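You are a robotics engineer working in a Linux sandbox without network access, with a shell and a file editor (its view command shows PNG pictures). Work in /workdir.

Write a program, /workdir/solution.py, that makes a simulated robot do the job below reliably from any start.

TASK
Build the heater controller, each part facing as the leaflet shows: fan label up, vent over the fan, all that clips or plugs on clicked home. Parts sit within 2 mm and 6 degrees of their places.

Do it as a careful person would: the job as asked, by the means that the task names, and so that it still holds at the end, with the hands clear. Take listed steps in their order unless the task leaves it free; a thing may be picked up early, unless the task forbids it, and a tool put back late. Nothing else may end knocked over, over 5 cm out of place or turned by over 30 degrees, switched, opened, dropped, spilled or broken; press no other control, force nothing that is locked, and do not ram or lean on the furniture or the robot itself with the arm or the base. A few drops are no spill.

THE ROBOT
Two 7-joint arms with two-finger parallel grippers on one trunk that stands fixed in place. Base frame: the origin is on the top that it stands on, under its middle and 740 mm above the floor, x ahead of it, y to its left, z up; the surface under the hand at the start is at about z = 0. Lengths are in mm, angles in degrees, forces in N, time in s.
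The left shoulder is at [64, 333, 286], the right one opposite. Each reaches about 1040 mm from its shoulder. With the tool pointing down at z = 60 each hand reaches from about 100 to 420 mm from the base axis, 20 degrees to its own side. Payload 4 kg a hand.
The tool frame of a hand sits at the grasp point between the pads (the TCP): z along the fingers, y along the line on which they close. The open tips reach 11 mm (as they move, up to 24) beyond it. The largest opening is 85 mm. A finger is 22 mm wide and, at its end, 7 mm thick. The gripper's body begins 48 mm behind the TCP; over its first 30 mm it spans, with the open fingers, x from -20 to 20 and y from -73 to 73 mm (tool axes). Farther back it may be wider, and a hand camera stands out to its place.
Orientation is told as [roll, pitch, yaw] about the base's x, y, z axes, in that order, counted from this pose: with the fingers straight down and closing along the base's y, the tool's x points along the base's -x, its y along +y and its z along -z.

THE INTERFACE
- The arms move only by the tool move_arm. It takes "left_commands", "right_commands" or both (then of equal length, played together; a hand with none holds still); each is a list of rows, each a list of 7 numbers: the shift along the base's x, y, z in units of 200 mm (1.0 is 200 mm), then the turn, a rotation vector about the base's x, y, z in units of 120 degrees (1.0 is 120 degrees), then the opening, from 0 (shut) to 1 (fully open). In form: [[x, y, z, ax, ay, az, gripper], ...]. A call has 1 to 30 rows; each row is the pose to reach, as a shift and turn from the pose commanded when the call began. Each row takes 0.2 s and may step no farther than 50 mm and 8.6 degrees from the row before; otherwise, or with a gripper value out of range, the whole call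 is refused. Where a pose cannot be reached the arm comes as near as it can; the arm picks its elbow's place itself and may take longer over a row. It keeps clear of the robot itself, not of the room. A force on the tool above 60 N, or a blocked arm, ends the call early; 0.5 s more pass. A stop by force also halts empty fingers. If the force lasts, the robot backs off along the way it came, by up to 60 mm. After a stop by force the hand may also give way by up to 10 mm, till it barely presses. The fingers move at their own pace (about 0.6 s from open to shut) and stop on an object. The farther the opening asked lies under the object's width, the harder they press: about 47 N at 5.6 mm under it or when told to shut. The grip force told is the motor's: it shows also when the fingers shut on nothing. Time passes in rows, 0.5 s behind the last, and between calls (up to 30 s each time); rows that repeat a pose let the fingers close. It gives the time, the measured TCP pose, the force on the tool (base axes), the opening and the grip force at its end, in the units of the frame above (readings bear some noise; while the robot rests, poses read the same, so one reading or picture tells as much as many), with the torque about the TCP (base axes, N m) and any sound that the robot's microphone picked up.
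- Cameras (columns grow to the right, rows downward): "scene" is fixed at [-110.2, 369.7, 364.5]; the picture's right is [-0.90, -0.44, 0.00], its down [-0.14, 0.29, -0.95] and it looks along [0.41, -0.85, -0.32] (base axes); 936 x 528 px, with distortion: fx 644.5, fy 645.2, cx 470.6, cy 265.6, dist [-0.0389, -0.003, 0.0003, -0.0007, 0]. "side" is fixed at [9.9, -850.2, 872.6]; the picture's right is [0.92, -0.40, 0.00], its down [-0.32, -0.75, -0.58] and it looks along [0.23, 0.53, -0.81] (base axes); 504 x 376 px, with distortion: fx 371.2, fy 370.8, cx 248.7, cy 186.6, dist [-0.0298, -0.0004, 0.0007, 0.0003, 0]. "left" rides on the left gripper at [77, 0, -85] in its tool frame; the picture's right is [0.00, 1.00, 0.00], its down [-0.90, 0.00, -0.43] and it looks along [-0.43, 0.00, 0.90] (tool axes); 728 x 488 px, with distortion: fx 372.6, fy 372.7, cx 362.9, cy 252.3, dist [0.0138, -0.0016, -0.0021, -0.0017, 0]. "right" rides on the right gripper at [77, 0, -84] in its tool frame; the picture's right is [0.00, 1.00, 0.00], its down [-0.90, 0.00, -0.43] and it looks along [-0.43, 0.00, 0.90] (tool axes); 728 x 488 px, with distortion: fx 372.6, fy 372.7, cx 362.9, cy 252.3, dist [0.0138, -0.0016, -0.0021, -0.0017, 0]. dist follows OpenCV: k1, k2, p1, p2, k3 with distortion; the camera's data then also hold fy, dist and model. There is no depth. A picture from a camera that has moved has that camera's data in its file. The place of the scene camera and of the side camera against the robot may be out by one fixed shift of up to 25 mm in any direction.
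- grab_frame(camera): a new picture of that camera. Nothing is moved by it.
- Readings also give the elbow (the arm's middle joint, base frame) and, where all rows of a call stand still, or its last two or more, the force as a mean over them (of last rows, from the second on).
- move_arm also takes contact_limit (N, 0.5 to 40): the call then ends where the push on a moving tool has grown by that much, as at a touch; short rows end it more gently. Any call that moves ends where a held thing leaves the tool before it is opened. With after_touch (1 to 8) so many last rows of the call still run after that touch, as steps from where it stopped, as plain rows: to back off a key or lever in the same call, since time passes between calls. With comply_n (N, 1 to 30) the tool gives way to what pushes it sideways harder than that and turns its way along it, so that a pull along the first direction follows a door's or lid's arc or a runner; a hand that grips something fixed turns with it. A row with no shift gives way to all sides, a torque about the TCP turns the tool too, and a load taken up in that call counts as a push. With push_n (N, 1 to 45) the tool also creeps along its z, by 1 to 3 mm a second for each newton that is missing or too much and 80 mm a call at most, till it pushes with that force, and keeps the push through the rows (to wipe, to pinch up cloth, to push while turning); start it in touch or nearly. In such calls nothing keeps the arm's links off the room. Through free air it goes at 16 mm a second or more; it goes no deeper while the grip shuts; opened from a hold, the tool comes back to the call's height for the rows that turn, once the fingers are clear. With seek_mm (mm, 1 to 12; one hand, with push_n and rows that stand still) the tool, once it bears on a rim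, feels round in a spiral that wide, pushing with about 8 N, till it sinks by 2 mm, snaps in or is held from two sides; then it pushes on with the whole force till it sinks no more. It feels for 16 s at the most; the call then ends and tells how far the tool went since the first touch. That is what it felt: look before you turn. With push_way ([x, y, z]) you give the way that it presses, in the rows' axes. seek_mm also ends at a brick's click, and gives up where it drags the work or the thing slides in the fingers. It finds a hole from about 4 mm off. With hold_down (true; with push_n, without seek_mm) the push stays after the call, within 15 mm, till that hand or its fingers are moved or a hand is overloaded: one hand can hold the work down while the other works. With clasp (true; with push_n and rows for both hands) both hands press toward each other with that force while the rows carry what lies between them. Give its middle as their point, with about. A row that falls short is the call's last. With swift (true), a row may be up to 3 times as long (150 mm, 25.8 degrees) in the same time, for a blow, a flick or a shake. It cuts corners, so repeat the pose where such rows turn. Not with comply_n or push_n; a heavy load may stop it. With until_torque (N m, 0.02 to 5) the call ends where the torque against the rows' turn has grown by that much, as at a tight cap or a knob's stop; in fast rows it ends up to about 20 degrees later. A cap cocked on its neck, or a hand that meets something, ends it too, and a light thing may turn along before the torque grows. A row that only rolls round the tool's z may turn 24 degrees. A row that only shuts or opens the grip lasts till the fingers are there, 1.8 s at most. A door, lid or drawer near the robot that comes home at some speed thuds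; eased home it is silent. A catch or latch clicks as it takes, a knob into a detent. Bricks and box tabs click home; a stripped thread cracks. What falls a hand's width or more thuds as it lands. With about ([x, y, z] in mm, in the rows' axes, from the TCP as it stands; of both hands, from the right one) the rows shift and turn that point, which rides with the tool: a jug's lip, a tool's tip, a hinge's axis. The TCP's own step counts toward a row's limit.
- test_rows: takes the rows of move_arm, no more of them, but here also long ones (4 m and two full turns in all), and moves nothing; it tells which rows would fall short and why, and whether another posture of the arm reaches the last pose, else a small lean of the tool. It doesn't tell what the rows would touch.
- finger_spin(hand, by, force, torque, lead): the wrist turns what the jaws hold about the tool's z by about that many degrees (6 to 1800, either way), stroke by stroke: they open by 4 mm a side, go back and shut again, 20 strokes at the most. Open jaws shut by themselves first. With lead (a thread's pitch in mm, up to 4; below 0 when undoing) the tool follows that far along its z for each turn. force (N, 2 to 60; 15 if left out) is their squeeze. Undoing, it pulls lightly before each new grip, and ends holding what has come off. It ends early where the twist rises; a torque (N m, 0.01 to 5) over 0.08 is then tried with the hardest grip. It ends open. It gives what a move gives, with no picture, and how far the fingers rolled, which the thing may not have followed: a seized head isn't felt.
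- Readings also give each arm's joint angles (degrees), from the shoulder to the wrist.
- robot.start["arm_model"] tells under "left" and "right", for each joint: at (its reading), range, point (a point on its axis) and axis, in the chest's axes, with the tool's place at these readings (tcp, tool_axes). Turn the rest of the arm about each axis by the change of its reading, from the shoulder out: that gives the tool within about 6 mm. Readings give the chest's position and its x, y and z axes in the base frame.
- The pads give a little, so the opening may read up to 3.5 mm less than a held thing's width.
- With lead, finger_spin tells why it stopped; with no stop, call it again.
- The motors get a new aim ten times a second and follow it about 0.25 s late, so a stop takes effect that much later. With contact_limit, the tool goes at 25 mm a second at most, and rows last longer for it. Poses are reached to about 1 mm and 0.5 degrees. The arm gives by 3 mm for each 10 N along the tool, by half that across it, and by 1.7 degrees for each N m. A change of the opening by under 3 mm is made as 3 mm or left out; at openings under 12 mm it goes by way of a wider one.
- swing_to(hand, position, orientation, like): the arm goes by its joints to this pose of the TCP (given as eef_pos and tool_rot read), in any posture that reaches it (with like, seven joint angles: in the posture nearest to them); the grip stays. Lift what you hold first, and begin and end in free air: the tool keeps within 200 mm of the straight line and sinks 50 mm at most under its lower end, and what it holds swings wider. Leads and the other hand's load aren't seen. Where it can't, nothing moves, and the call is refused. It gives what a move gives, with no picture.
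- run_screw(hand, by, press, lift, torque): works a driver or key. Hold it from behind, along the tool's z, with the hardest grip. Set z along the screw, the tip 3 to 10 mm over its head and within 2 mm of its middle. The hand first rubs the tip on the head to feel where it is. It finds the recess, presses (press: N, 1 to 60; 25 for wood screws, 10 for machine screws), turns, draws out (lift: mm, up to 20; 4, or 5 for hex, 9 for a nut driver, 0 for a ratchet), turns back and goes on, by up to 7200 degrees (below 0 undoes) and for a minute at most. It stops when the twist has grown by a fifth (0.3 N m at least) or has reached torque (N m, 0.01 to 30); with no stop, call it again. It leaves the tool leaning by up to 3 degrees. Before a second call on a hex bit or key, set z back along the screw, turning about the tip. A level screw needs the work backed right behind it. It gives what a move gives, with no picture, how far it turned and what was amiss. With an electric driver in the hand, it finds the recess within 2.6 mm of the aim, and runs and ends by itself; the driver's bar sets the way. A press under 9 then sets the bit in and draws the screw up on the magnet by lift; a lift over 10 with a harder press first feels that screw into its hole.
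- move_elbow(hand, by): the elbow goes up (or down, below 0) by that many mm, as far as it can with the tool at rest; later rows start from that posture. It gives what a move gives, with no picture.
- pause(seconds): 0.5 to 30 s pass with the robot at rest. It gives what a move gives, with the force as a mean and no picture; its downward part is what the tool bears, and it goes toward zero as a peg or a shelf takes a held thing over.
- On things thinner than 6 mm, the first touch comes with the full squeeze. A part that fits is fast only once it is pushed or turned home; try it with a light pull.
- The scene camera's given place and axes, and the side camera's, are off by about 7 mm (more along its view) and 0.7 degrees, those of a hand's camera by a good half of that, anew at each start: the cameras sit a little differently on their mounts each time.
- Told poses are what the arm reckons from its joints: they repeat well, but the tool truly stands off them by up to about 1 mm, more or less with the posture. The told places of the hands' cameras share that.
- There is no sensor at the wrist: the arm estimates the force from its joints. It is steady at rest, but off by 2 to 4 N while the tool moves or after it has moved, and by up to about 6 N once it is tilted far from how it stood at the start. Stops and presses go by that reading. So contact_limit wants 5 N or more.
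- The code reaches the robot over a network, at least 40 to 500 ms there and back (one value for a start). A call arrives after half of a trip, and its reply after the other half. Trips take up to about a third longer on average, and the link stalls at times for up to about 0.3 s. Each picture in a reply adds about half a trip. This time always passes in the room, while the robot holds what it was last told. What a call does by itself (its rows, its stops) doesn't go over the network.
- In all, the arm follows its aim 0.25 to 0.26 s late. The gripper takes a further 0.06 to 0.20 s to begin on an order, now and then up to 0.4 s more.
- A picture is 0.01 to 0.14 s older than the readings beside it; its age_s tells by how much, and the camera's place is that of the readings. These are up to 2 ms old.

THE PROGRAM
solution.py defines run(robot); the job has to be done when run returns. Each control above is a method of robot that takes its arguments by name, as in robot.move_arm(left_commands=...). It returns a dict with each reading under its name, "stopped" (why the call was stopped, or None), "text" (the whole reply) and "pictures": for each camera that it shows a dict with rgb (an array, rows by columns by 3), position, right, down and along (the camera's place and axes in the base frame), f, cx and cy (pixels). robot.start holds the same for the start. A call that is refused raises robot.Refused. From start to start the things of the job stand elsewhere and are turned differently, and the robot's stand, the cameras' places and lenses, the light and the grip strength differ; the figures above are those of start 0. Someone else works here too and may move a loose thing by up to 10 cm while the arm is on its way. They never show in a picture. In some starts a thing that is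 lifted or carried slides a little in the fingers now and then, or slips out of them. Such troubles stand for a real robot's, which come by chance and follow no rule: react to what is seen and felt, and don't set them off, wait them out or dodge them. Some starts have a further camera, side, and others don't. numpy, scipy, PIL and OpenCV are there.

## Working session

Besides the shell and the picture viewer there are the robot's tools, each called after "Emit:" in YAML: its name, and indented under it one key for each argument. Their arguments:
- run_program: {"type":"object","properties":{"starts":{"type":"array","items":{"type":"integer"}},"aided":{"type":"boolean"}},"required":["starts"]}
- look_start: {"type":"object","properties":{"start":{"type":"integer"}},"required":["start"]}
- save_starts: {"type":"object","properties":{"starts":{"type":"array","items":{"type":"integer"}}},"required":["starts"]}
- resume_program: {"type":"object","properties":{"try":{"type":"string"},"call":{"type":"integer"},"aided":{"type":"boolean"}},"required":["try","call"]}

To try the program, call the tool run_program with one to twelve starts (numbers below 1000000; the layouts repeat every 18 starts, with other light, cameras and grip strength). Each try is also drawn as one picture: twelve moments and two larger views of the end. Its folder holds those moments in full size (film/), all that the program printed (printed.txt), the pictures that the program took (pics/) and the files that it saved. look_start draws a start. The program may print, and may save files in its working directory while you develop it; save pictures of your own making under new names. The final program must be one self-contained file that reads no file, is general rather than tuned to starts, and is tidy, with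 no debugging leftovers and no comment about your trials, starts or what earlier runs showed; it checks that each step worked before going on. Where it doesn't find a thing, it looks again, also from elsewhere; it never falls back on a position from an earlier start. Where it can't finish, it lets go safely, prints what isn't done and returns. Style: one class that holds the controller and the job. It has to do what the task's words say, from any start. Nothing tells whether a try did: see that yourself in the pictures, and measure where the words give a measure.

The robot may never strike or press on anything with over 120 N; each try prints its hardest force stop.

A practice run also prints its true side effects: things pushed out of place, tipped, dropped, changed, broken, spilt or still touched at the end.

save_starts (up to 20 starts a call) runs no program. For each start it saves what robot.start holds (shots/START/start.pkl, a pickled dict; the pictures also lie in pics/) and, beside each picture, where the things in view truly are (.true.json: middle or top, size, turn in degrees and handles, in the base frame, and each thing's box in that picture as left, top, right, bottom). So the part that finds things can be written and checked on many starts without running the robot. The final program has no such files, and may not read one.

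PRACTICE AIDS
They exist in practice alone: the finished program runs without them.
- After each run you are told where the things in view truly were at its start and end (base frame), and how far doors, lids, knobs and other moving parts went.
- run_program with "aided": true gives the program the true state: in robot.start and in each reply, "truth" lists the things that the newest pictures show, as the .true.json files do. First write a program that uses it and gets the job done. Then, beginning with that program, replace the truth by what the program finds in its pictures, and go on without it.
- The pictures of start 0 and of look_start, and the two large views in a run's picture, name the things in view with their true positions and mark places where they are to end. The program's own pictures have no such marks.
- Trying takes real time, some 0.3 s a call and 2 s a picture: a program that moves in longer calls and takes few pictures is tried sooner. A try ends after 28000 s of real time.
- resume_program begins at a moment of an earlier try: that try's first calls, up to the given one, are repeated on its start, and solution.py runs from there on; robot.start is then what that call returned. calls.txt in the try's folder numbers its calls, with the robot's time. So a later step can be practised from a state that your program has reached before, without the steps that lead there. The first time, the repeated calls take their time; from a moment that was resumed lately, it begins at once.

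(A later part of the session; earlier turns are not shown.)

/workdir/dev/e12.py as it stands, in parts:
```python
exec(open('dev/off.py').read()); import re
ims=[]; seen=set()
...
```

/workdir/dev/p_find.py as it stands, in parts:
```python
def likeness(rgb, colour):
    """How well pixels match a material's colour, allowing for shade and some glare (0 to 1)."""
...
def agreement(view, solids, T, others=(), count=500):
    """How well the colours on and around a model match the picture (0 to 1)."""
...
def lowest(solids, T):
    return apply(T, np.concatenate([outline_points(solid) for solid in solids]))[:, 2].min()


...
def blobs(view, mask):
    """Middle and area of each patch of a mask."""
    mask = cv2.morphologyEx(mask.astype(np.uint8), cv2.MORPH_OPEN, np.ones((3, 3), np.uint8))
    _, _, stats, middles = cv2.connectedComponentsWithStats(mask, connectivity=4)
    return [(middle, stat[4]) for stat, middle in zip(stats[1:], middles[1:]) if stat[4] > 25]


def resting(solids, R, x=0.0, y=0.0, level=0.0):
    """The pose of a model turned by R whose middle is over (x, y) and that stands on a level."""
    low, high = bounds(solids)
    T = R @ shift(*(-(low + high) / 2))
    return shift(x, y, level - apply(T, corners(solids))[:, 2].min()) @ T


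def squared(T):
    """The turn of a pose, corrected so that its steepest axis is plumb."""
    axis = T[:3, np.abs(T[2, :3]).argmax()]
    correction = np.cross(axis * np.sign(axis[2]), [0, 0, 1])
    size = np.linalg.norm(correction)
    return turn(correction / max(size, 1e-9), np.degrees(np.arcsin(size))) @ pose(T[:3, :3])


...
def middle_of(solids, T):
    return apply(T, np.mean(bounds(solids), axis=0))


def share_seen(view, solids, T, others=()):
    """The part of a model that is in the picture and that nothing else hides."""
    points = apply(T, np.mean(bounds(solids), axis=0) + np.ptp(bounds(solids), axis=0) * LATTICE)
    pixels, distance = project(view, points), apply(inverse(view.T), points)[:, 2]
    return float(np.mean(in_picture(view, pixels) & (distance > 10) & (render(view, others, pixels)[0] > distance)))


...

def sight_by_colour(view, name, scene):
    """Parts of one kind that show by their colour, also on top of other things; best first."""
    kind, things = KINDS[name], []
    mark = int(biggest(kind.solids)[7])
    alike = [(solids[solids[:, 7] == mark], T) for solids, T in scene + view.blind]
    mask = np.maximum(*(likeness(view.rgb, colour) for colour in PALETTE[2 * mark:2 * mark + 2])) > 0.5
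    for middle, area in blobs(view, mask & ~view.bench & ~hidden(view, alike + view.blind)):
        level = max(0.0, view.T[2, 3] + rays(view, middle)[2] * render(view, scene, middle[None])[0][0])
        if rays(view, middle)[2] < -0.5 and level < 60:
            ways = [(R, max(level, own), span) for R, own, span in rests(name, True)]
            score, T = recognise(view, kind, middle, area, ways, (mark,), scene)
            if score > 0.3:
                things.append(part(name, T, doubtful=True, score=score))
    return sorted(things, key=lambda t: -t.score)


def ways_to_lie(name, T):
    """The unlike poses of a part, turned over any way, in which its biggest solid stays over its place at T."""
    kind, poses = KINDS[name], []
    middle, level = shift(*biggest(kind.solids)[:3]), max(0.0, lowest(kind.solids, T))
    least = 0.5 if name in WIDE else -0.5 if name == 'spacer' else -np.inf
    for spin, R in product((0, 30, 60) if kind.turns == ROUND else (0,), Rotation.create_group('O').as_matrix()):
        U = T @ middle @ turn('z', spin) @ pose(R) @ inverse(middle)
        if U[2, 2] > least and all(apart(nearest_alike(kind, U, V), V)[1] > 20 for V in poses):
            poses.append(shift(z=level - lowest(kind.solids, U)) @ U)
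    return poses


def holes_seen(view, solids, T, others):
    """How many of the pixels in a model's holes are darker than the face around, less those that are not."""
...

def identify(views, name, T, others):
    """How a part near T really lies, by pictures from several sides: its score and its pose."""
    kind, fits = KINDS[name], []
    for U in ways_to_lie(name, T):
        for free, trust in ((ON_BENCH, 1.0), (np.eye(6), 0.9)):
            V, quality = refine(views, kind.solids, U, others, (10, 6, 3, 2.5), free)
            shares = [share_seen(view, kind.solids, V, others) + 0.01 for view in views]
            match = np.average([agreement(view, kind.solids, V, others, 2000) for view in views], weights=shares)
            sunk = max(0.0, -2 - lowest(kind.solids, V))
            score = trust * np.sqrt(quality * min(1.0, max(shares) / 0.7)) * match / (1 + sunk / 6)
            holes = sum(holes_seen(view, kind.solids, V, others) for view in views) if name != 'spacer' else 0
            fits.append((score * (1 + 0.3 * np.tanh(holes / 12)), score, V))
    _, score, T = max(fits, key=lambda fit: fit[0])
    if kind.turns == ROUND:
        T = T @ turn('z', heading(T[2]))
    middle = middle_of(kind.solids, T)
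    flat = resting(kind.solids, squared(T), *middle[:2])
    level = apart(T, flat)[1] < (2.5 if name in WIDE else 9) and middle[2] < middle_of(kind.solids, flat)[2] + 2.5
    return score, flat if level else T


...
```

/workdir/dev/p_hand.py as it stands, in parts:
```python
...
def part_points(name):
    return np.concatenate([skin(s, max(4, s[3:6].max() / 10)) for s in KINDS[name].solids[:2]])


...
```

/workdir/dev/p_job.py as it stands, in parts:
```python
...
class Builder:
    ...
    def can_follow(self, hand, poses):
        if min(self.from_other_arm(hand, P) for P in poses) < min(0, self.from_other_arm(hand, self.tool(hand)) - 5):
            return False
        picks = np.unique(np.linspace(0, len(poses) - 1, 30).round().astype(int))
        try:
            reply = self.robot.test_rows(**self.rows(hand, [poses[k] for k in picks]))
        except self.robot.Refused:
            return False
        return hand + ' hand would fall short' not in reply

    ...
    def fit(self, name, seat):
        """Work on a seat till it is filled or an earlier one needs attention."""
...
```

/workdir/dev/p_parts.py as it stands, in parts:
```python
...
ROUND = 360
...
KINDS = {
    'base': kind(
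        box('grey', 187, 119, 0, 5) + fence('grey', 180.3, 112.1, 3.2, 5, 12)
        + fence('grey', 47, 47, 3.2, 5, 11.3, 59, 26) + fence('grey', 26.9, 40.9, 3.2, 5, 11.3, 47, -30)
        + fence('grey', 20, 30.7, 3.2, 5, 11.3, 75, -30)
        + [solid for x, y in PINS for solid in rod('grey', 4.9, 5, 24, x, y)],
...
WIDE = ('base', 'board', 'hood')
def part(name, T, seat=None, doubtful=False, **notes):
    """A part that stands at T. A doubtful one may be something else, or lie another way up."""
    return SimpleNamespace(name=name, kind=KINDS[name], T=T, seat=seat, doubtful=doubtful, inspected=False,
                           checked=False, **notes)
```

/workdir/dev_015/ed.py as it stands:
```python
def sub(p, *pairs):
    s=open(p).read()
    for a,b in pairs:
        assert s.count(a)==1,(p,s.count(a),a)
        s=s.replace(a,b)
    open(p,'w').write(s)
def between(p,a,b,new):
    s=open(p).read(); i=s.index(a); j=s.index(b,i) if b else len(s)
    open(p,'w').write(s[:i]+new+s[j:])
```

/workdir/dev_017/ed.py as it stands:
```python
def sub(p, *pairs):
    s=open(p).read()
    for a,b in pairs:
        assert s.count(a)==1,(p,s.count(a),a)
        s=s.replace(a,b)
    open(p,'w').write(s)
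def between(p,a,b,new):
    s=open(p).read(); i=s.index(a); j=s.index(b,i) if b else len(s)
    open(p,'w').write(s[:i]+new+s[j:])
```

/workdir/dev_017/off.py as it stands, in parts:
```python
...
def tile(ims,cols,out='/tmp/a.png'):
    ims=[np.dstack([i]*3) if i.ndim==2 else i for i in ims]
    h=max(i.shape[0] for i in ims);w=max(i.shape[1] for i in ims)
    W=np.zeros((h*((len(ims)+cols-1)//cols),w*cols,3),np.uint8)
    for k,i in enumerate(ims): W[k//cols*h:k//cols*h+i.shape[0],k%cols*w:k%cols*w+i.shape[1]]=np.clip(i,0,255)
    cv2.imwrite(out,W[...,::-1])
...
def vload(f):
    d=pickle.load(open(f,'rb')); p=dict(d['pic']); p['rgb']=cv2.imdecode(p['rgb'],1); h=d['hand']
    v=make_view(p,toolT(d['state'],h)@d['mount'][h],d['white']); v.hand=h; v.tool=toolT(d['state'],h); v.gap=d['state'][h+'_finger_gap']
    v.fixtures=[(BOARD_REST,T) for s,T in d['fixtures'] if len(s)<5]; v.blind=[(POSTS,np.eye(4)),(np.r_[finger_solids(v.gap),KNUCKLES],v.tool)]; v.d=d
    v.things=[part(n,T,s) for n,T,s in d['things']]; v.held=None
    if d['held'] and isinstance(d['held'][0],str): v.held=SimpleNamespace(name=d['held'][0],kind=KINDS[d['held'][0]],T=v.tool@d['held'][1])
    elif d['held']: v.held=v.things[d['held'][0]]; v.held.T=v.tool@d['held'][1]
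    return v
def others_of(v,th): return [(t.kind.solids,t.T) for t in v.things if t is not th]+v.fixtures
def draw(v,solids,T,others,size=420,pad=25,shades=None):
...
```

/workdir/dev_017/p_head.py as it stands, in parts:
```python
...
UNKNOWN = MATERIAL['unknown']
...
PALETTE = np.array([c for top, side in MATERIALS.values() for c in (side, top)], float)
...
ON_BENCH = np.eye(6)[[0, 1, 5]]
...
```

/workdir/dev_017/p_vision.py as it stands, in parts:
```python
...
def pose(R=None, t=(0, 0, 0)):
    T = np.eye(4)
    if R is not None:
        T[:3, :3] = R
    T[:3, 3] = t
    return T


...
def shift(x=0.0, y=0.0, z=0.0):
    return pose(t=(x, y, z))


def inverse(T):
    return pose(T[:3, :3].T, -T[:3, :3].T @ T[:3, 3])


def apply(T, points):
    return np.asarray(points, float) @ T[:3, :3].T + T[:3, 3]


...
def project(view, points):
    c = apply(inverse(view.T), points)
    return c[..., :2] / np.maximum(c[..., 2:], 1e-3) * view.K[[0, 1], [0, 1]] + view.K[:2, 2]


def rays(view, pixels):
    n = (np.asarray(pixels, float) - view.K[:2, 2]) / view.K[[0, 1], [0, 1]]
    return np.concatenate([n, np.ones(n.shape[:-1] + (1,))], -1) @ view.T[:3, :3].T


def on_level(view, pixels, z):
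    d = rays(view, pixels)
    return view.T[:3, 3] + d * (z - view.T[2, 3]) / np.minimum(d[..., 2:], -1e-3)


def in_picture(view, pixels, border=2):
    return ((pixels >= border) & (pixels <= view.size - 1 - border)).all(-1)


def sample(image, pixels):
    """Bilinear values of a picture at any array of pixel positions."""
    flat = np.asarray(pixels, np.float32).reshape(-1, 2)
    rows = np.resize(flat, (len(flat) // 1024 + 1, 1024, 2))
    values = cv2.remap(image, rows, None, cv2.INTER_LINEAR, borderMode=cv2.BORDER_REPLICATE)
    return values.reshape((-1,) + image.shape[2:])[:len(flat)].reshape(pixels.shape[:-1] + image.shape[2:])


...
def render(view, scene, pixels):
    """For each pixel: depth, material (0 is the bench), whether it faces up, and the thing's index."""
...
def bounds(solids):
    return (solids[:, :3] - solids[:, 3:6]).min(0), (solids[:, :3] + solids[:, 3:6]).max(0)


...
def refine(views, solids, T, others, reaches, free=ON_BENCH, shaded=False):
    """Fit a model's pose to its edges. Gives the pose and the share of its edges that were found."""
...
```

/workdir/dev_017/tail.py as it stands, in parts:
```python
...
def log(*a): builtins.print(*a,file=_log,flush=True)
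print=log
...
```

```bash
cd /workdir && cat > dev/ctx.py <<'E'
import sys,re
# ctx.py RUN_start part [n] : log lines after the drop of a part
run,name=sys.argv[1:3]; n=int(sys.argv[3]) if len(sys.argv)>3 else 14
L=open(f'runs/{run}/log.txt').read().split('\n'); k=next(i for i,l in enumerate(L) if l.startswith('== '+name))
out=[]
for l in L[k:]:
    if l.startswith('==') and out and not l.startswith('== '+name): break
    if l.startswith('   elbow') or l.rstrip().endswith('STOP: None') or 'test_rows' in l: continue
    out.append(re.sub(' +',' ',l)[:170])
print(run); print('\n'.join(out[:n]))
E
python3 dev/ctx.py 018_start24 hood 13; python3 dev/ctx.py 018_start32 hood 13;python3 dev/ctx.py 018_start29 board 11; python3 dev/ctx.py 018_start31 board 10; python3 dev/ctx.py 018_start28 fan 11; python3 dev/ctx.py 018_start35 fan 10; python3 dev/ctx.py 018_start56 fan 14
```

```text
018_start24
== hood #898 t=1209.2 real=1580
 PLAN #899 hood right dir=270 tilt=0 cost=0.2 direct spin 0 [ 378. -743. 67.] -> [ 323. -410. 71.]
 v100 refit assembly s=0.66 d [0.2 0.13 0.03] 0.02 z -0.27
 v100 seated fan q=0.61 a=0.67 [-0.53 -0.47 0. ] -0.5
 v100 seated sensor q=0.71 a=0.92 [-0.04 0.21 0. ] 0.1
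 v100 seated power q=0.83 a=0.91 [0.3 0.18 0. ] -0.0
 v101 refit hood s=0.78 d [-1.15 -0.49 0. ] -0.08 z 0.0
 INJECT left the tool row 7/14 [ 369. -492. 123.]
 TROUBLE injected
 v102 NOTICED hood 0.40 [ 381. -547. 0.] up [0. 0. 1.]
 v105 INSPECT hood 0.30 views 3 [ 381. -545. 5.] up [-0.03 -0. 1. ] was [0. 0. 1.]
 v109 NOTICED hood 0.30 [ 362. -520. 0.] up [0. 0. 1.]
 v112 INSPECT hood 0.17 views 3 [ 365. -520. 0.] up [0. 0. 1.] was [0. 0. 1.]
018_start32
== hood #854 t=1179.2 real=1506
 PLAN #855 hood right dir=270 tilt=0 cost=0.6 direct spin 0 [ 395. -684. 67.] -> [ 333. -419. 72.]
 v89 refit assembly s=0.63 d [-0.01 -0.26 -0.2 ] -0.08 z -0.09
 v89 seated fan q=0.47 a=0.64 [-0.32 -0.08 0. ] -0.1
 v89 seated sensor q=0.73 a=0.97 [ 0.38 -0.13 0. ] -0.0
 v89 seated power q=0.84 a=0.97 [0.25 0.13 0. ] -0.3
 v90 refit hood s=0.74 d [ 0.19 -0.28 0. ] 0.05 z 0.0
 INJECT left the tool row 10/20 [ 384. -522. 124.]
 TROUBLE injected
 v94 NOTICED hood 0.40 [ 369. -553. 0.] up [0. 0. 1.]
 v97 INSPECT hood 0.28 views 3 [ 373. -553. 0.] up [0. 0. 1.] was [0. 0. 1.]
 v98 NOTICED hood 0.35 [ 369. -539. 0.] up [0. 0. 1.]
 v101 INSPECT hood 0.18 views 3 [ 370. -544. 0.] up [0. 0. 1.] was [0. 0. 1.]
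018_start29
== board #202 t=291.5 real=369
 PLAN #203 board right dir=270 tilt=0 cost=0.2 direct spin 0 [ 368. -190. 40.] -> [ 326. -373. 42.]
 v26 refit board s=0.63 d [1.54 0.69 0. ] -0.13 z 13.05
 INJECT left the tool row 8/10 [ 326. -374. 80.]
 TROUBLE injected
 v29 NOTICED board 0.42 [ 332. -351. 13.] up [0. 0. 1.]
 v32 INSPECT board 0.28 views 3 [ 330. -354. 20.] up [-0.05 0.07 1. ] was [0. 0. 1.]
 v34 NOTICED board 0.55 [ 326. -363. 13.] up [0. 0. 1.]
 v37 INSPECT board 0.19 views 3 [ 327. -362. 17.] up [ 0.07 -0.01 1. ] was [0. 0. 1.]
 TROUBLE no board is to be seen
 v75 NOTICED board 0.47 [ 314. -375. 5.] up [0. 0. 1.]
018_start31
== board #164 t=234.5 real=328
 PLAN #168 board left dir=270 tilt=12 cost=2.7 direct spin 0 [ 340. -238. 42.] -> [ 237. -400. 44.]
 v21 refit board s=0.64 d [-0.29 0.61 0. ] 0.04 z 13.05
 INJECT left the tool row 6/9 [ 237. -400. 85.]
 TROUBLE injected
 v22 NOTICED board 0.39 [ 264. -387. 5.] up [0. 0. 1.]
 v25 INSPECT board 0.20 views 3 [ 263. -387. 5.] up [-0.05 -0.14 0.99] was [0. 0. 1.]
 v27 NOTICED board 0.38 [ 264. -387. 5.] up [0. 0. 1.]
 v30 INSPECT board 0.23 views 3 [ 263. -386. 6.] up [-0.04 -0.17 0.98] was [0. 0. 1.]
 TROUBLE no board is to be seen
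018_start28
== fan #1146 t=1612.5 real=1820
 UNTWIST right [34.5, 19.5, 43.5, 137.4, 153.1, -30.9, -151.3] [-37.2, 8.3, -8.6, 89.7, 1.5, 82.1, -1.7]
 PLAN #1150 fan right dir=180 tilt=-32 cost=5.8 direct spin 90 [ 110. -438. 33.] -> [ 299. -264. 39.]
 v118 refit fan s=0.59 d [-0.02 0.72 0. ] 0.12 z -0.0
 INJECT left the tool row 15/20 [ 269. -358. 90.]
 TROUBLE injected
 v123 NOTICED fan 0.34 [ 386. -353. 25.] up [1. 0. 0.]
 v126 INSPECT fan 0.16 views 3 [ 386. -354. 23.] up [-1. 0.02 0.05] was [1. 0. 0.]
 v127 NOTICED fan 0.30 [ 254. -421. 32.] up [1. 0. 0.]
 v130 INSPECT fan 0.13 views 3 [ 258. -420. 30.] up [-0.99 0.05 0.14] was [1. 0. 0.]
 v139 NOTICED fan 0.35 [ 269. -409. 20.] up [1. 0. 0.]
018_start35
== fan #680 t=965.6 real=1508
 PLAN #684 fan right dir=0 tilt=0 cost=0.6 direct spin 90 [97. 90. 32.] -> [285. 72. 37.]
 v66 refit fan s=0.65 d [-0.12 -0.41 0. ] -0.04 z 0.0
 INJECT left the tool row 9/13 [285. 71. 88.]
 TROUBLE injected
 v89 NOTICED fan 0.44 [229. 102. 25.] up [-0. 0. -1.]
 v92 INSPECT fan 0.19 views 3 [227. 103. 25.] up [ 0. 0. -1.] was [-0. 0. -1.]
 v96 NOTICED fan 0.52 [337. 217. 25.] up [-0. 0. -1.]
 v99 INSPECT fan 0.13 views 3 [338. 218. 25.] up [ 0. 0. -1.] was [-0. 0. -1.]
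 TROUBLE no fan is to be seen
018_start56
== fan #807 t=1183.5 real=1752
 PLAN #808 fan right dir=0 tilt=39 cost=7.2 stage roll 0 [157. 343. 33.] -> [175. 258. 33.]
 v83 refit fan s=0.52 d [0.54 1.38 0. ] 0.06 z 0.0
 v84 staged fan slide=0.2 q=0.66 gap 40.0
 push 4.5:-0 2.1:1 0.2:0 0.2:4 0.2:8 | left [0.46 0.34 0.25] [1. 0. 3.]
 PLAN #831 fan right dir=270 tilt=0 cost=0.1 direct spin -180 [171. 267. 32.] -> [183. 59. 38.]
 v85 refit fan s=0.62 d [ 0. -0.59 0. ] 0.15 z 0.0
 INJECT left the tool row 6/10 [184. 59. 88.]
 TROUBLE injected
 v88 NOTICED fan 0.30 [131. 141. 20.] up [-0. 0. -1.]
 v91 INSPECT fan 0.26 views 3 [131. 141. 20.] up [ 0. 0. -1.] was [-0. 0. -1.]
 v92 NOTICED fan 0.37 [131. 139. 20.] up [-0. 0. -1.]
 v95 INSPECT fan 0.32 views 3 [129. 138. 20.] up [ 0. 0. -1.] was [-0. 0. -1.]
 TROUBLE no fan is to be seen
```

```bash
cd /workdir && cat > dev/vv.py <<'E'
exec(open('dev/off.py').read())
ims=[]; sc=float(sys.argv[2])
for a in sys.argv[3:]:
    run,ks=a.split(':')
    for k in ks.split(','):
        v=vload(f'runs/{run}/v{int(k):03d}.pkl'); im=cv2.resize(np.clip(v.rgb,0,255).astype(np.uint8),None,fx=sc,fy=sc,interpolation=cv2.INTER_AREA)
        cv2.putText(im,run[4:]+':'+k,(4,14),0,.5,(255,0,255),1); ims.append(im)
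tile(ims,int(sys.argv[1]))
E
python3 dev/vv.py 4 .62 018_start24:102,104 018_start32:94,96 018_start29:29,31 018_start31:22,24 018_start28:119,127 018_start35:67,68 018_start56:86,88,90
```

```text
(no output)
```

View /tmp/a.png

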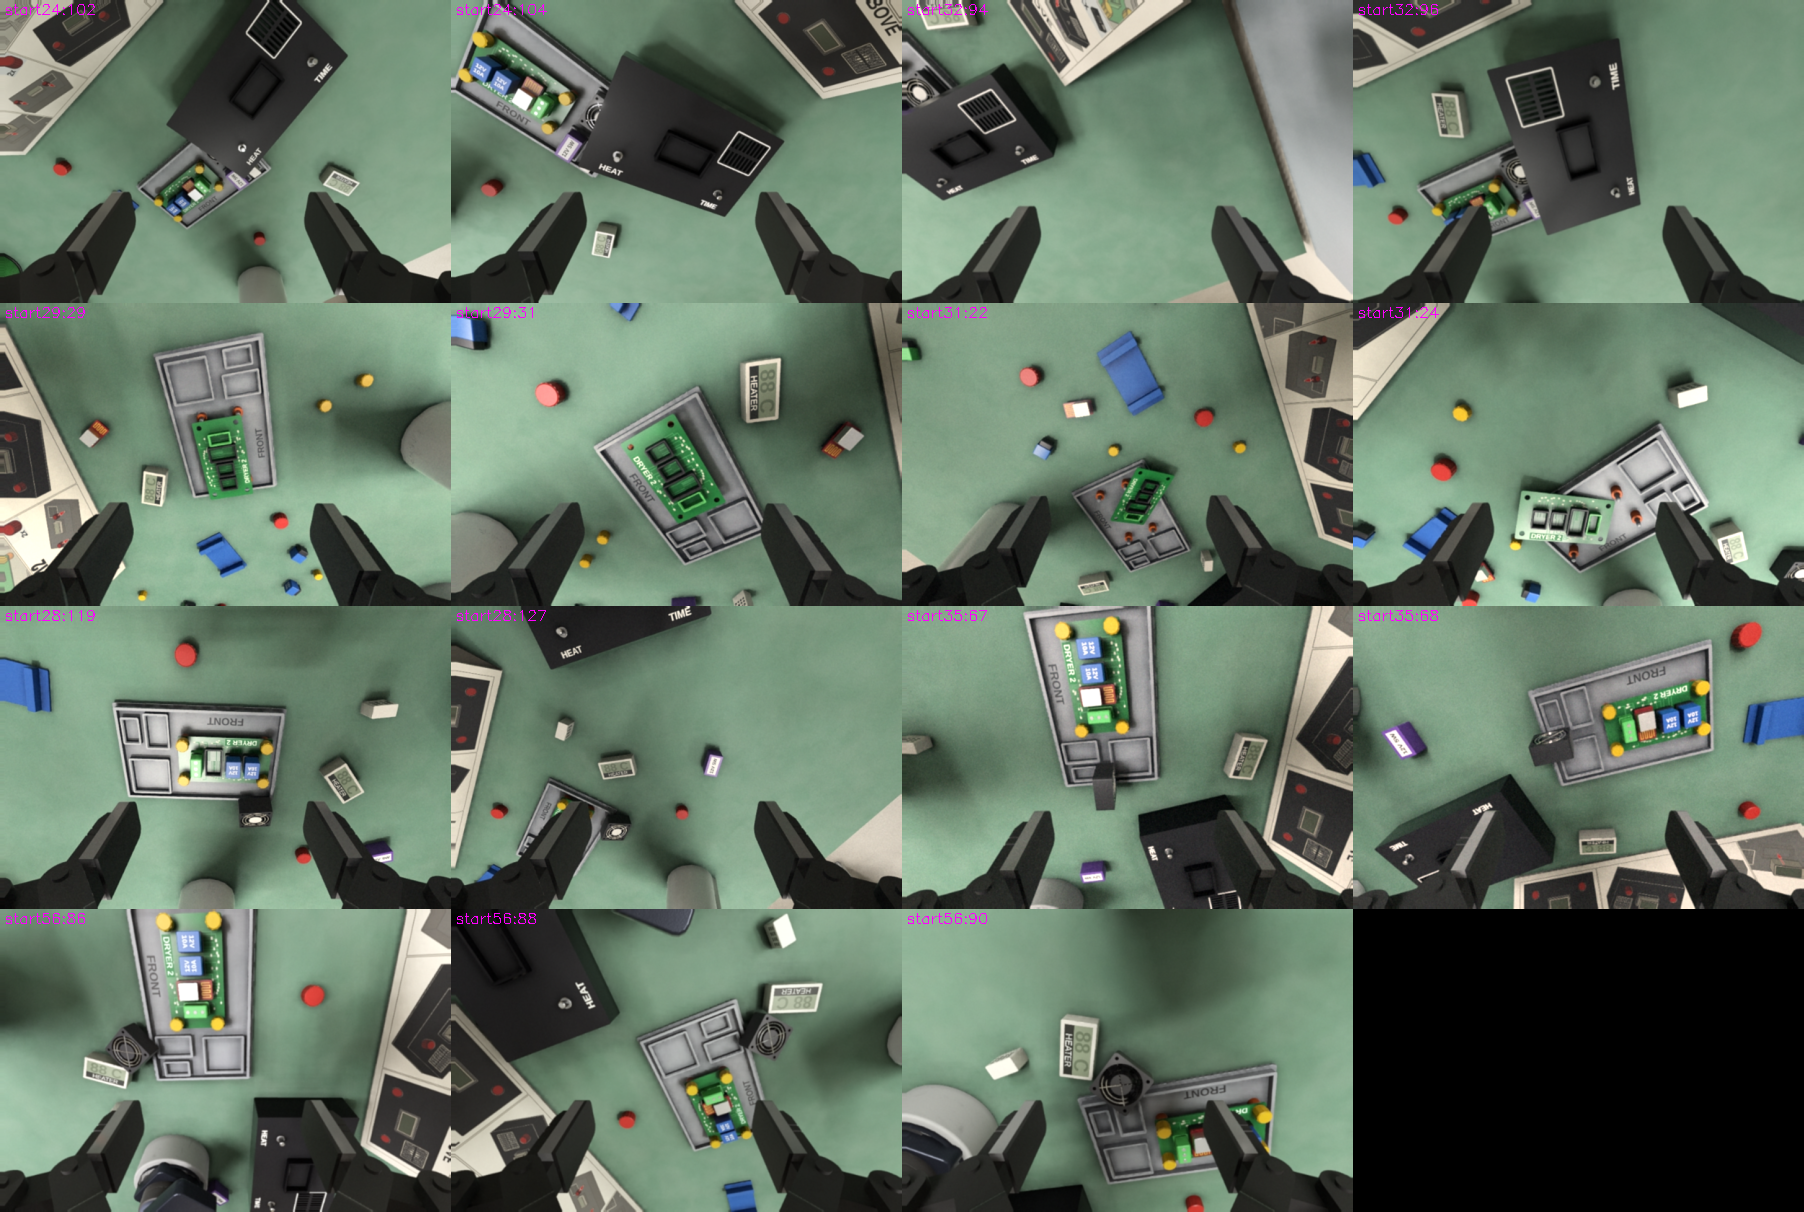

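```bash
cd /workdir && python3 dev/ctx.py 018_start28 radio 26; python3 dev/ctx.py 018_start28 spacer 14;  python3 dev/ctx.py 018_start56 power 9; python3 dev/ctx.py 018_start56 hood 18; python3 dev/ctx.py 018_start35 hood 30
```

```text
018_start28
== radio #656 t=887.7 real=1132
 PLAN #657 radio right dir=270 tilt=57 cost=9.8 stage roll 0 [ 62. -73. 33.] -> [265. -65. 33.]
 v67 refit radio s=0.59 d [-0.16 -0.43 0. ] -9.47 z 0.0
 PLAN #667 radio right dir=270 tilt=51 cost=8.6 stage roll 0 [ 60. -76. 34.] -> [263. -64. 34.]
 v68 refit radio s=0.57 d [-0.32 0.15 0. ] -0.45 z 0.0
 #684 t=929.7 {} [263.0, -64.3, 103.7] F [-2.8, 0.3, 1.4] gap 29.4 STOP: None thud 
 INJECT left the tool row 10/13 [263. -64. 104.]
 TROUBLE injected
 v69 NOTICED radio 0.53 [353. -63. 17.] up [-0. 0. -1.]
 v72 INSPECT radio 0.49 views 3 [354. -63. 17.] up [ 0. 0. -1.] was [-0. 0. -1.]
 PLAN #705 radio right dir=90 tilt=-45 cost=12.9 stage roll 90 [366. -53. 26.] -> [308. -53. 26.]
 v73 refit radio s=0.49 d [-0.26 -0.22 0. ] -0.11 z 17.0
 #712 t=965.7 {'contact_limit': 15} [368.3, -55.4, 34.9] F [-0.5, 1.3, 0.9] gap 26.0 STOP: stopped in row 2 (right hand): the force on the tool changed by as much as was 
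 TROUBLE the right arm was stopped: stopped in row 2 (right hand): the force on the tool changed by as much as was asked; the commanded pose now lies on the row's line, a
 PLAN #718 radio left dir=90 tilt=-45 cost=13.4 stage roll 90 [365. -53. 26.] -> [ 292. -144. 26.]
 v74 refit radio s=0.56 d [-2.41 3.89 0. ] 0.44 z 17.0
 #725 t=992.0 {'contact_limit': 15} [365.1, -52.2, 36.3] F [3.7, -0.6, 3.1] gap 24.8 STOP: stopped in row 3 (left hand): the force on the tool changed by as much as was a
 TROUBLE the left arm was stopped: stopped in row 3 (left hand): the force on the tool changed by as much as was asked; the commanded pose now lies on the row's line, as 
 PLAN #728 radio left dir=270 tilt=-45 cost=12.9 stage roll 90 [336. -61. 26.] -> [318. -63. 26.]
 v75 refit radio s=0.61 d [-0.83 3.89 0. ] 0.09 z 17.0
 TROUBLE the left arm fell short
 PLAN #739 radio left dir=90 tilt=45 cost=13.3 stage roll -90 [335. -57. 26.] -> [ 295. -142. 26.]
 v76 refit radio s=0.09 d [7.13 6.26 0. ] 9.27 z 17.0
 v77 NOTICED radio 0.55 [356. -42. 17.] up [-0. 0. -1.]
 v80 INSPECT radio 0.51 views 3 [356. -41. 17.] up [-0. 0. -1.] was [-0. 0. -1.]
 PLAN #764 radio left dir=90 tilt=45 cost=13.3 stage roll -90 [341. -45. 26.] -> [ 313. -106. 26.]
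018_start28
== spacer #26 t=32.6 real=120
 PLAN #31 spacer right dir=195 tilt=-12 cost=3.3 direct spin -105 [ 229. -475. 28.] -> [ 300. -407. 33.]
 v9 refit spacer s=0.73 d [0.18 0.12 0. ] 0.0 z 0.05
 v10 held spacer slide=-1.0 q=0.60 gap 12.1
 v10 refit assembly s=0.79 d [-0.29 -0.38 0.48] -0.03 z 0.48
 push [-0.62 -0. ] 18.9:0 16.7:2 14.9:1 6.3:2 -0.8:1 -1.0:7 -1.0:14 | left [-0.52 0.1 -1.03] [ 2. -2. 2.]
 v11 refit assembly s=0.80 d [-0.34 0.01 0. ] -0.32 z 0.48
 v11 seated spacer q=0.81 a=0.86 [ 0.48 -0.39 0. ] 0.0
== spacer #64 t=106.9 real=183
 PLAN #68 spacer left dir=180 tilt=18 cost=4.1 direct spin -90 [ 181. -251. 28.] -> [ 341. -396. 34.]
 v12 refit spacer s=0.76 d [-0.22 0.1 0. ] 0.0 z 0.05
 v13 held spacer slide=0.1 q=0.75 gap 12.1
 v13 refit assembly s=0.73 d [0.11 0.61 0.15] -0.03 z 0.63
 push [ 0.02 -0.15] 18.6:2 16.7:1 14.7:2 6.5:1 -0.6:2 -0.6:4 -0.6:8(0,5) -0.6:10(-0,6) | left [-0.08 -0.25 -0.59] [2. 3. 2.]
018_start56
== power #1662 t=2853.8 real=3340
 PLAN #1665 hood right dir=90 tilt=-12 cost=0.3 stage roll 0 [ 129. -117. 68.] -> [-47. 160. 68.]
 v213 refit hood s=0.64 d [0.14 0.9 0. ] 0.08 z 0.0
 #1678 t=2889.5 {} [126.6, 35.6, 255.1] F [0.3, -1.6, 0.1] gap 47.2 STOP: None thud 
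 INJECT left the tool row 8/20 [127. 36. 255.]
 TROUBLE injected
 UNTWIST left [-85.3, 24.2, 7.2, 90.4, -3.3, 65.4, 38.1] [-87.7, 16.1, 3.5, 79.5, -1.0, 84.3, 1.4]
 UNTWIST right [50.4, 24.3, 15.6, 90.6, -7.1, 65.9, -31.3] [59.7, 16.1, -0.5, 79.4, 0.4, 84.4, -0.5]
 v214 INSPECT power 0.65 views 1 [ -8. -89. 0.] up [0. 0. 1.] was [0. 0. 1.]
018_start56
== hood #1777 t=3145.5 real=3727
 v219 NOTICED hood 0.58 [132. -41. 0.] up [0. 0. 1.]
 v222 INSPECT hood 0.63 views 3 [136. -37. 7.] up [-0.05 -0.04 1. ] was [0. 0. 1.]
 PLAN #1796 hood right dir=180 tilt=0 cost=0.1 direct spin 0 [135. -41. 70.] -> [210. 118. 69.]
 v223 refit assembly s=0.70 d [ 0.39 0.24 -0.04] -0.09 z 0.45
 v223 seated board q=0.66 a=0.81 [0.04 0.46 0. ] 0.7
 v223 seated sensor q=0.82 a=0.94 [-0.31 0.27 0. ] -0.3
 v224 refit hood s=0.74 d [-0.13 0.42 0. ] 0.13 z 6.92
 v225 held hood slide=-0.3 q=0.36 gap 56.9
 TROUBLE the right arm fell short
 v226 staged hood slide=0.5 q=0.05 gap 56.9
 push 6.9:4 5.5:8(-0,-5) | left [0.43 0.25 5.22] [-1. -0. 1.]
 v229 INSPECT hood 0.73 views 3 [-56. 159. 0.] up [0. 0. 1.] was [0. 0. 1.]
 PLAN #1845 hood right dir=90 tilt=0 cost=1.2 direct spin 0 [-56. 159. 67.] -> [210. 118. 72.]
 v230 refit assembly s=0.68 d [ 0.03 -0.15 0.18] -0.06 z 0.63
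 v231 refit hood s=0.69 d [0.11 0.38 0. ] -0.01 z 0.0
 v232 held hood slide=-0.3 q=0.35 gap 34.8
 TROUBLE the right arm fell short
018_start35
== hood #1534 t=2585.9 real=2975
 PLAN #1535 hood right dir=90 tilt=0 cost=0.1 direct spin 0 [ 220. -105. 67.] -> [309. 132. 72.]
 v222 refit assembly s=0.59 d [-0.29 0.35 -0.18] -0.16 z 0.27
 v222 seated sensor q=0.88 a=0.78 [0.38 0.16 0. ] -0.3
 v222 seated power q=0.82 a=0.61 [ 0.03 -0.42 0. ] 0.1
 v223 refit hood s=0.71 d [ 0.3 -0.15 0. ] -0.02 z 0.0
 INJECT left the tool row 8/11 [309. 132. 122.]
 TROUBLE injected
 v224 NOTICED hood 0.40 [296. 82. 11.] up [0. 0. 1.]
 v227 INSPECT hood 0.63 views 3 [291. 88. 18.] up [-0.04 -0.22 0.97] was [0. 0. 1.]
 PLAN #1571 hood right dir=90 tilt=0 cost=0.1 direct spin 0 [299. 76. 83.] -> [309. 132. 72.]
 v228 refit assembly s=0.58 d [ 0.52 0.6 -0.03] 0.17 z 0.24
 v229 refit hood s=0.72 d [ 0.11 -0.08 0. ] 0.03 z 17.55
 v230 held hood slide=-1.0 q=0.30 gap 34.8
 #1589 t=2660.8 {'contact_limit': 15} [309.0, 133.0, 97.7] F [-0.2, -0.9, 0.1] gap 34.8 STOP: stopped in row 1 (right hand): the force on the tool changed by as much as w
 TROUBLE the right arm was stopped: stopped in row 1 (right hand): the force on the tool changed by as much as was asked; the commanded pose now lies on the row's line, a
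 v231 staged hood slide=1.5 q=0.17 gap 34.8
 push 4.5:-1 2.3:-1 0.2:-3 -0.4:4 -0.4:7 | left [-0.4 0.77 -0.49] [-1. 1. -0.]
 v234 INSPECT hood 0.70 views 3 [ 85. 152. 0.] up [0. 0. 1.] was [0. 0. 1.]
 PLAN #1618 hood right dir=90 tilt=0 cost=0.0 direct spin 0 [ 85. 152. 67.] -> [309. 133. 72.]
 v235 refit assembly s=0.66 d [-0.89 -1.14 -0.16] -0.41 z 0.08
 v236 refit hood s=0.69 d [0.04 0.5 0. ] -0.14 z 0.0
 v237 held hood slide=-0.4 q=0.32 gap 34.8
 #1638 t=2725.9 {'contact_limit': 15} [308.8, 131.3, 97.2] F [-1.1, -2.4, -0.5] gap 34.8 STOP: stopped in row 1 (right hand): the force on the tool changed by as much as 
 TROUBLE the right arm was stopped: stopped in row 1 (right hand): the force on the tool changed by as much as was asked; the commanded pose now lies on the row's line, a
 v238 staged hood slide=1.7 q=0.17 gap 34.8
 push 7.6:-2 5.4:1 3.2:1 -0.0:-1 -0.4:2 -0.5:5 -0.6:8 | left [ 0.04 1.59 -0.6 ] [-2. 1. -1.]
 v241 INSPECT hood 0.70 views 3 [ 86. 154. 0.] up [0. 0. 1.] was [0. 0. 1.]
 PLAN #1667 hood right dir=180 tilt=0 cost=0.2 direct spin 0 [ 86. 154. 63.] -> [308. 132. 68.]
 v242 refit assembly s=0.64 d [-0.13 -0.1 0.13] 0.1 z 0.21
```

```bash
cd /workdir && cp -r dev dev_018 && python3 - <<'E'
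exec(open('dev/ed.py').read())
between('dev/p_find.py','def sight_by_colour(view, name, scene):','def ways_to_lie(','''def evidence(view, name, scene):
    """At half size: up to 1 where a picture has a part's colours for no known reason, below 0 where it has not."""
    rgb, bench = view.rgb[::2, ::2], view.bench[::2, ::2]
    pixels = np.stack(np.meshgrid(*(np.arange(0, n, 2) for n in view.size)), -1).reshape(-1, 2)
    _, material, up, _ = (a.reshape(bench.shape) for a in render(view, scene, pixels))
    known = np.maximum(likeness(rgb, PALETTE[2 * material + up]) * (material > UNKNOWN), bench)
    known = cv2.dilate(known.astype(np.float32), np.ones((2, 2), np.uint8))
    own = {2 * int(solid[7]) + up for solid in KINDS[name].solids for up in (0, 1)}
    alike = np.max([likeness(rgb, PALETTE[shade]) for shade in own], axis=0) * ~bench
    signs = (alike * (1 - known) - (1 - alike) * (0.2 + 0.5 * known)) * (material != UNKNOWN)
    return cv2.GaussianBlur(signs.astype(np.float32), (0, 0), 0.8)


def fit_outline(views, signs, name, place):
    """Poses near a place, leaning any way, in which a part covers what speaks for it in the pictures; best first."""
    solids, rng = KINDS[name].solids, np.random.default_rng(0)
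    middle, size = np.mean(bounds(solids), axis=0), np.ptp(bounds(solids), axis=0).max()
    points = rng.permutation(part_points(name))[:250] - middle

    def merit(R, t):
        world = points @ R.as_matrix().transpose(0, 2, 1) + t[:, None]
        low = world[..., 2].min(1)
        covered = [sample(sign, pixels / 2) * in_picture(view, pixels)
                   for view, sign in zip(views, signs) for pixels in [project(view, world)]]
        return np.mean(covered, axis=(0, 2)) - np.maximum(-low, 0) / 30 - np.maximum(low - 25, 0) / 100

    R = Rotation.from_euler('xyz', rng.uniform(-1, 1, (1500, 3)) * ((15, 15, 180) if name in WIDE else 180), degrees=True)
    t = place + rng.normal(size=(1500, 3)) * (4 + size / 12)
    best = merit(R, t).argsort()[-24:]
    for spread in np.geomspace(1, 0.1, 16):
        R, t = R[np.repeat(best, 30)], t[np.repeat(best, 30)]
        steps = rng.normal(size=(len(t), 6)) * spread * (np.arange(len(t)) % 30 > 0)[:, None]
        R, t = Rotation.from_rotvec(steps[:, 3:] * (6 if name in WIDE else 14), degrees=True) * R, t + 5 * steps[:, :3]
        merits = merit(R, t)
        best = merits.reshape(24, 30).argmax(1) + 30 * np.arange(24)
    return [pose(R[k].as_matrix(), t[k]) @ shift(*-middle) for k in sorted(best, key=lambda k: -merits[k])[:6]]


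def sight_by_colour(view, name, scene):
    """Parts of one kind that show by their colours, also leaning or on top of other things; best first."""
    solids, signs, things = KINDS[name].solids, evidence(view, name, scene), []
    size = np.sort(np.ptp(bounds(solids), axis=0))
    for middle, area in blobs(view, cv2.resize(signs, view.size) > 0.35):
        ray = rays(view, middle)
        level = max(0.0, view.T[2, 3] + ray[2] * render(view, scene, middle[None])[0][0])
        place = on_level(view, middle, level + size[0] / 2)
        area = area * (apply(inverse(view.T), place)[2] / view.K[0, 0]) ** 2
        if ray[2] < -0.5 and level < 60 and 0.3 * size[0] * size[1] < area < 3 * size[1] * size[2]:
            score, T = best_fit([view], name, fit_outline([view], [signs], name, place)[:3], scene)
            things += [part(name, T, doubtful=True, score=score)] * bool(score > 0.25)
    return sorted(things, key=lambda t: -t.score)


''')
between('dev/p_find.py','def identify(views, name, T, others):','    if kind.turns == ROUND:\n        T = T @ turn','''def best_fit(views, name, poses, others):
    """The score and the pose of the best fit of a part to pictures, starting from each of these poses."""
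    solids, fits = KINDS[name].solids, []
    for U, (free, trust) in product(poses, ((ON_BENCH, 1.0), (np.eye(6), 0.9))):
        trust = trust if np.abs(U[2, :3]).max() > 0.999 else 0.9
        V, quality = refine(views, solids, U, others, (10, 6, 3, 2.5), free)
        shares = [share_seen(view, solids, V, others) + 0.01 for view in views]
        match = np.average([agreement(view, solids, V, others, 2000) for view in views], weights=shares)
        sunk = max(0.0, -2 - lowest(solids, V))
        score = trust * np.sqrt(quality * min(1.0, max(shares) / 0.7)) * match / (1 + sunk / 6)
        holes = sum(holes_seen(view, solids, V, others) for view in views) if name != 'spacer' else 0
        fits.append((score * (1 + 0.3 * np.tanh(holes / 12)), score, V))
    return max(fits, key=lambda fit: fit[0])[1:]


def identify(views, name, T, others):
    """How a part near T really lies, by pictures from several sides: its score and its pose."""
    kind, place = KINDS[name], middle_of(KINDS[name].solids, T)
    starts = fit_outline(views, [evidence(view, name, others) for view in views], name, place)
    _, leaning = best_fit(views, name, starts, others)
    flat = resting(kind.solids, squared(T), *place[:2], lowest(kind.solids, T) * (abs(T[2, :3]).max() > 0.999))
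    score, T = best_fit(views, name, ways_to_lie(name, flat) + ways_to_lie(name, leaning), others)
''')
E
cat > dev/e13.py <<'E'
exec(open('dev/off.py').read())
ims=[]
for run,ks,name in [('018_start24',(103,104,105),'hood'),('018_start32',(95,96,97),'hood'),('018_start29',(30,31,32),'board'),('018_start31',(23,24,25),'board'),('018_start28',(128,129,130),'fan'),('018_start56',(89,90,91),'fan'),('018_start35',(90,91,92),'fan'),('018_start28',(70,71,72),'radio')]:
    V=[vload(f'runs/{run}/v{k:03d}.pkl') for k in ks]; v=V[-1]
    th=min((t for t in v.things if t.name==name and not t.seat),key=lambda t:np.linalg.norm((t.T-v.tool)[:2,3]))
    o=others_of(v,th); t=time.time(); s,T=identify(V,name,th.T,o)
    print(run,ks,name,round(s,2),'up',T[2,:3],'mid',middle_of(th.kind.solids,T),'t',round(time.time()-t,1),flush=True)
    ims+=[draw(w,th.kind.solids,T,o,size=260,pad=12) for w in V]+[cv2.resize(127+127*evidence(v,name,o),(260,175))]
tile(ims,8)
E
python3 dev/e13.py
```

```text
018_start24 (103, 104, 105) hood 0.62 up [-0.13  0.    0.99] mid [ 387.36 -554.11   37.89] t 6.0
018_start32 (95, 96, 97) hood 0.64 up [0.   0.22 0.97] mid [ 379.7  -552.13   38.58] t 5.8
018_start29 (30, 31, 32) board 0.28 up [-0.05  0.07  1.  ] mid [ 329.39 -353.8    24.66] t 6.8
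018_start31 (23, 24, 25) board 0.45 up [-0.12 -0.23  0.97] mid [ 268.64 -378.95   21.19] t 6.4
018_start28 (128, 129, 130) fan 0.26 up [-0.11 -0.17 -0.98] mid [ 256.35 -398.05   15.8 ] t 4.1
018_start56 (89, 90, 91) fan 0.33 up [ 0.03  0.33 -0.94] mid [128.45 146.86  16.5 ] t 4.1
018_start35 (90, 91, 92) fan 0.38 up [-0.96  0.04  0.27] mid [251.6   77.28  32.48] t 4.1
018_start28 (70, 71, 72) radio 0.49 up [ 0.  0. -1.] mid [354.08 -63.09   8.5 ] t 9.3
```

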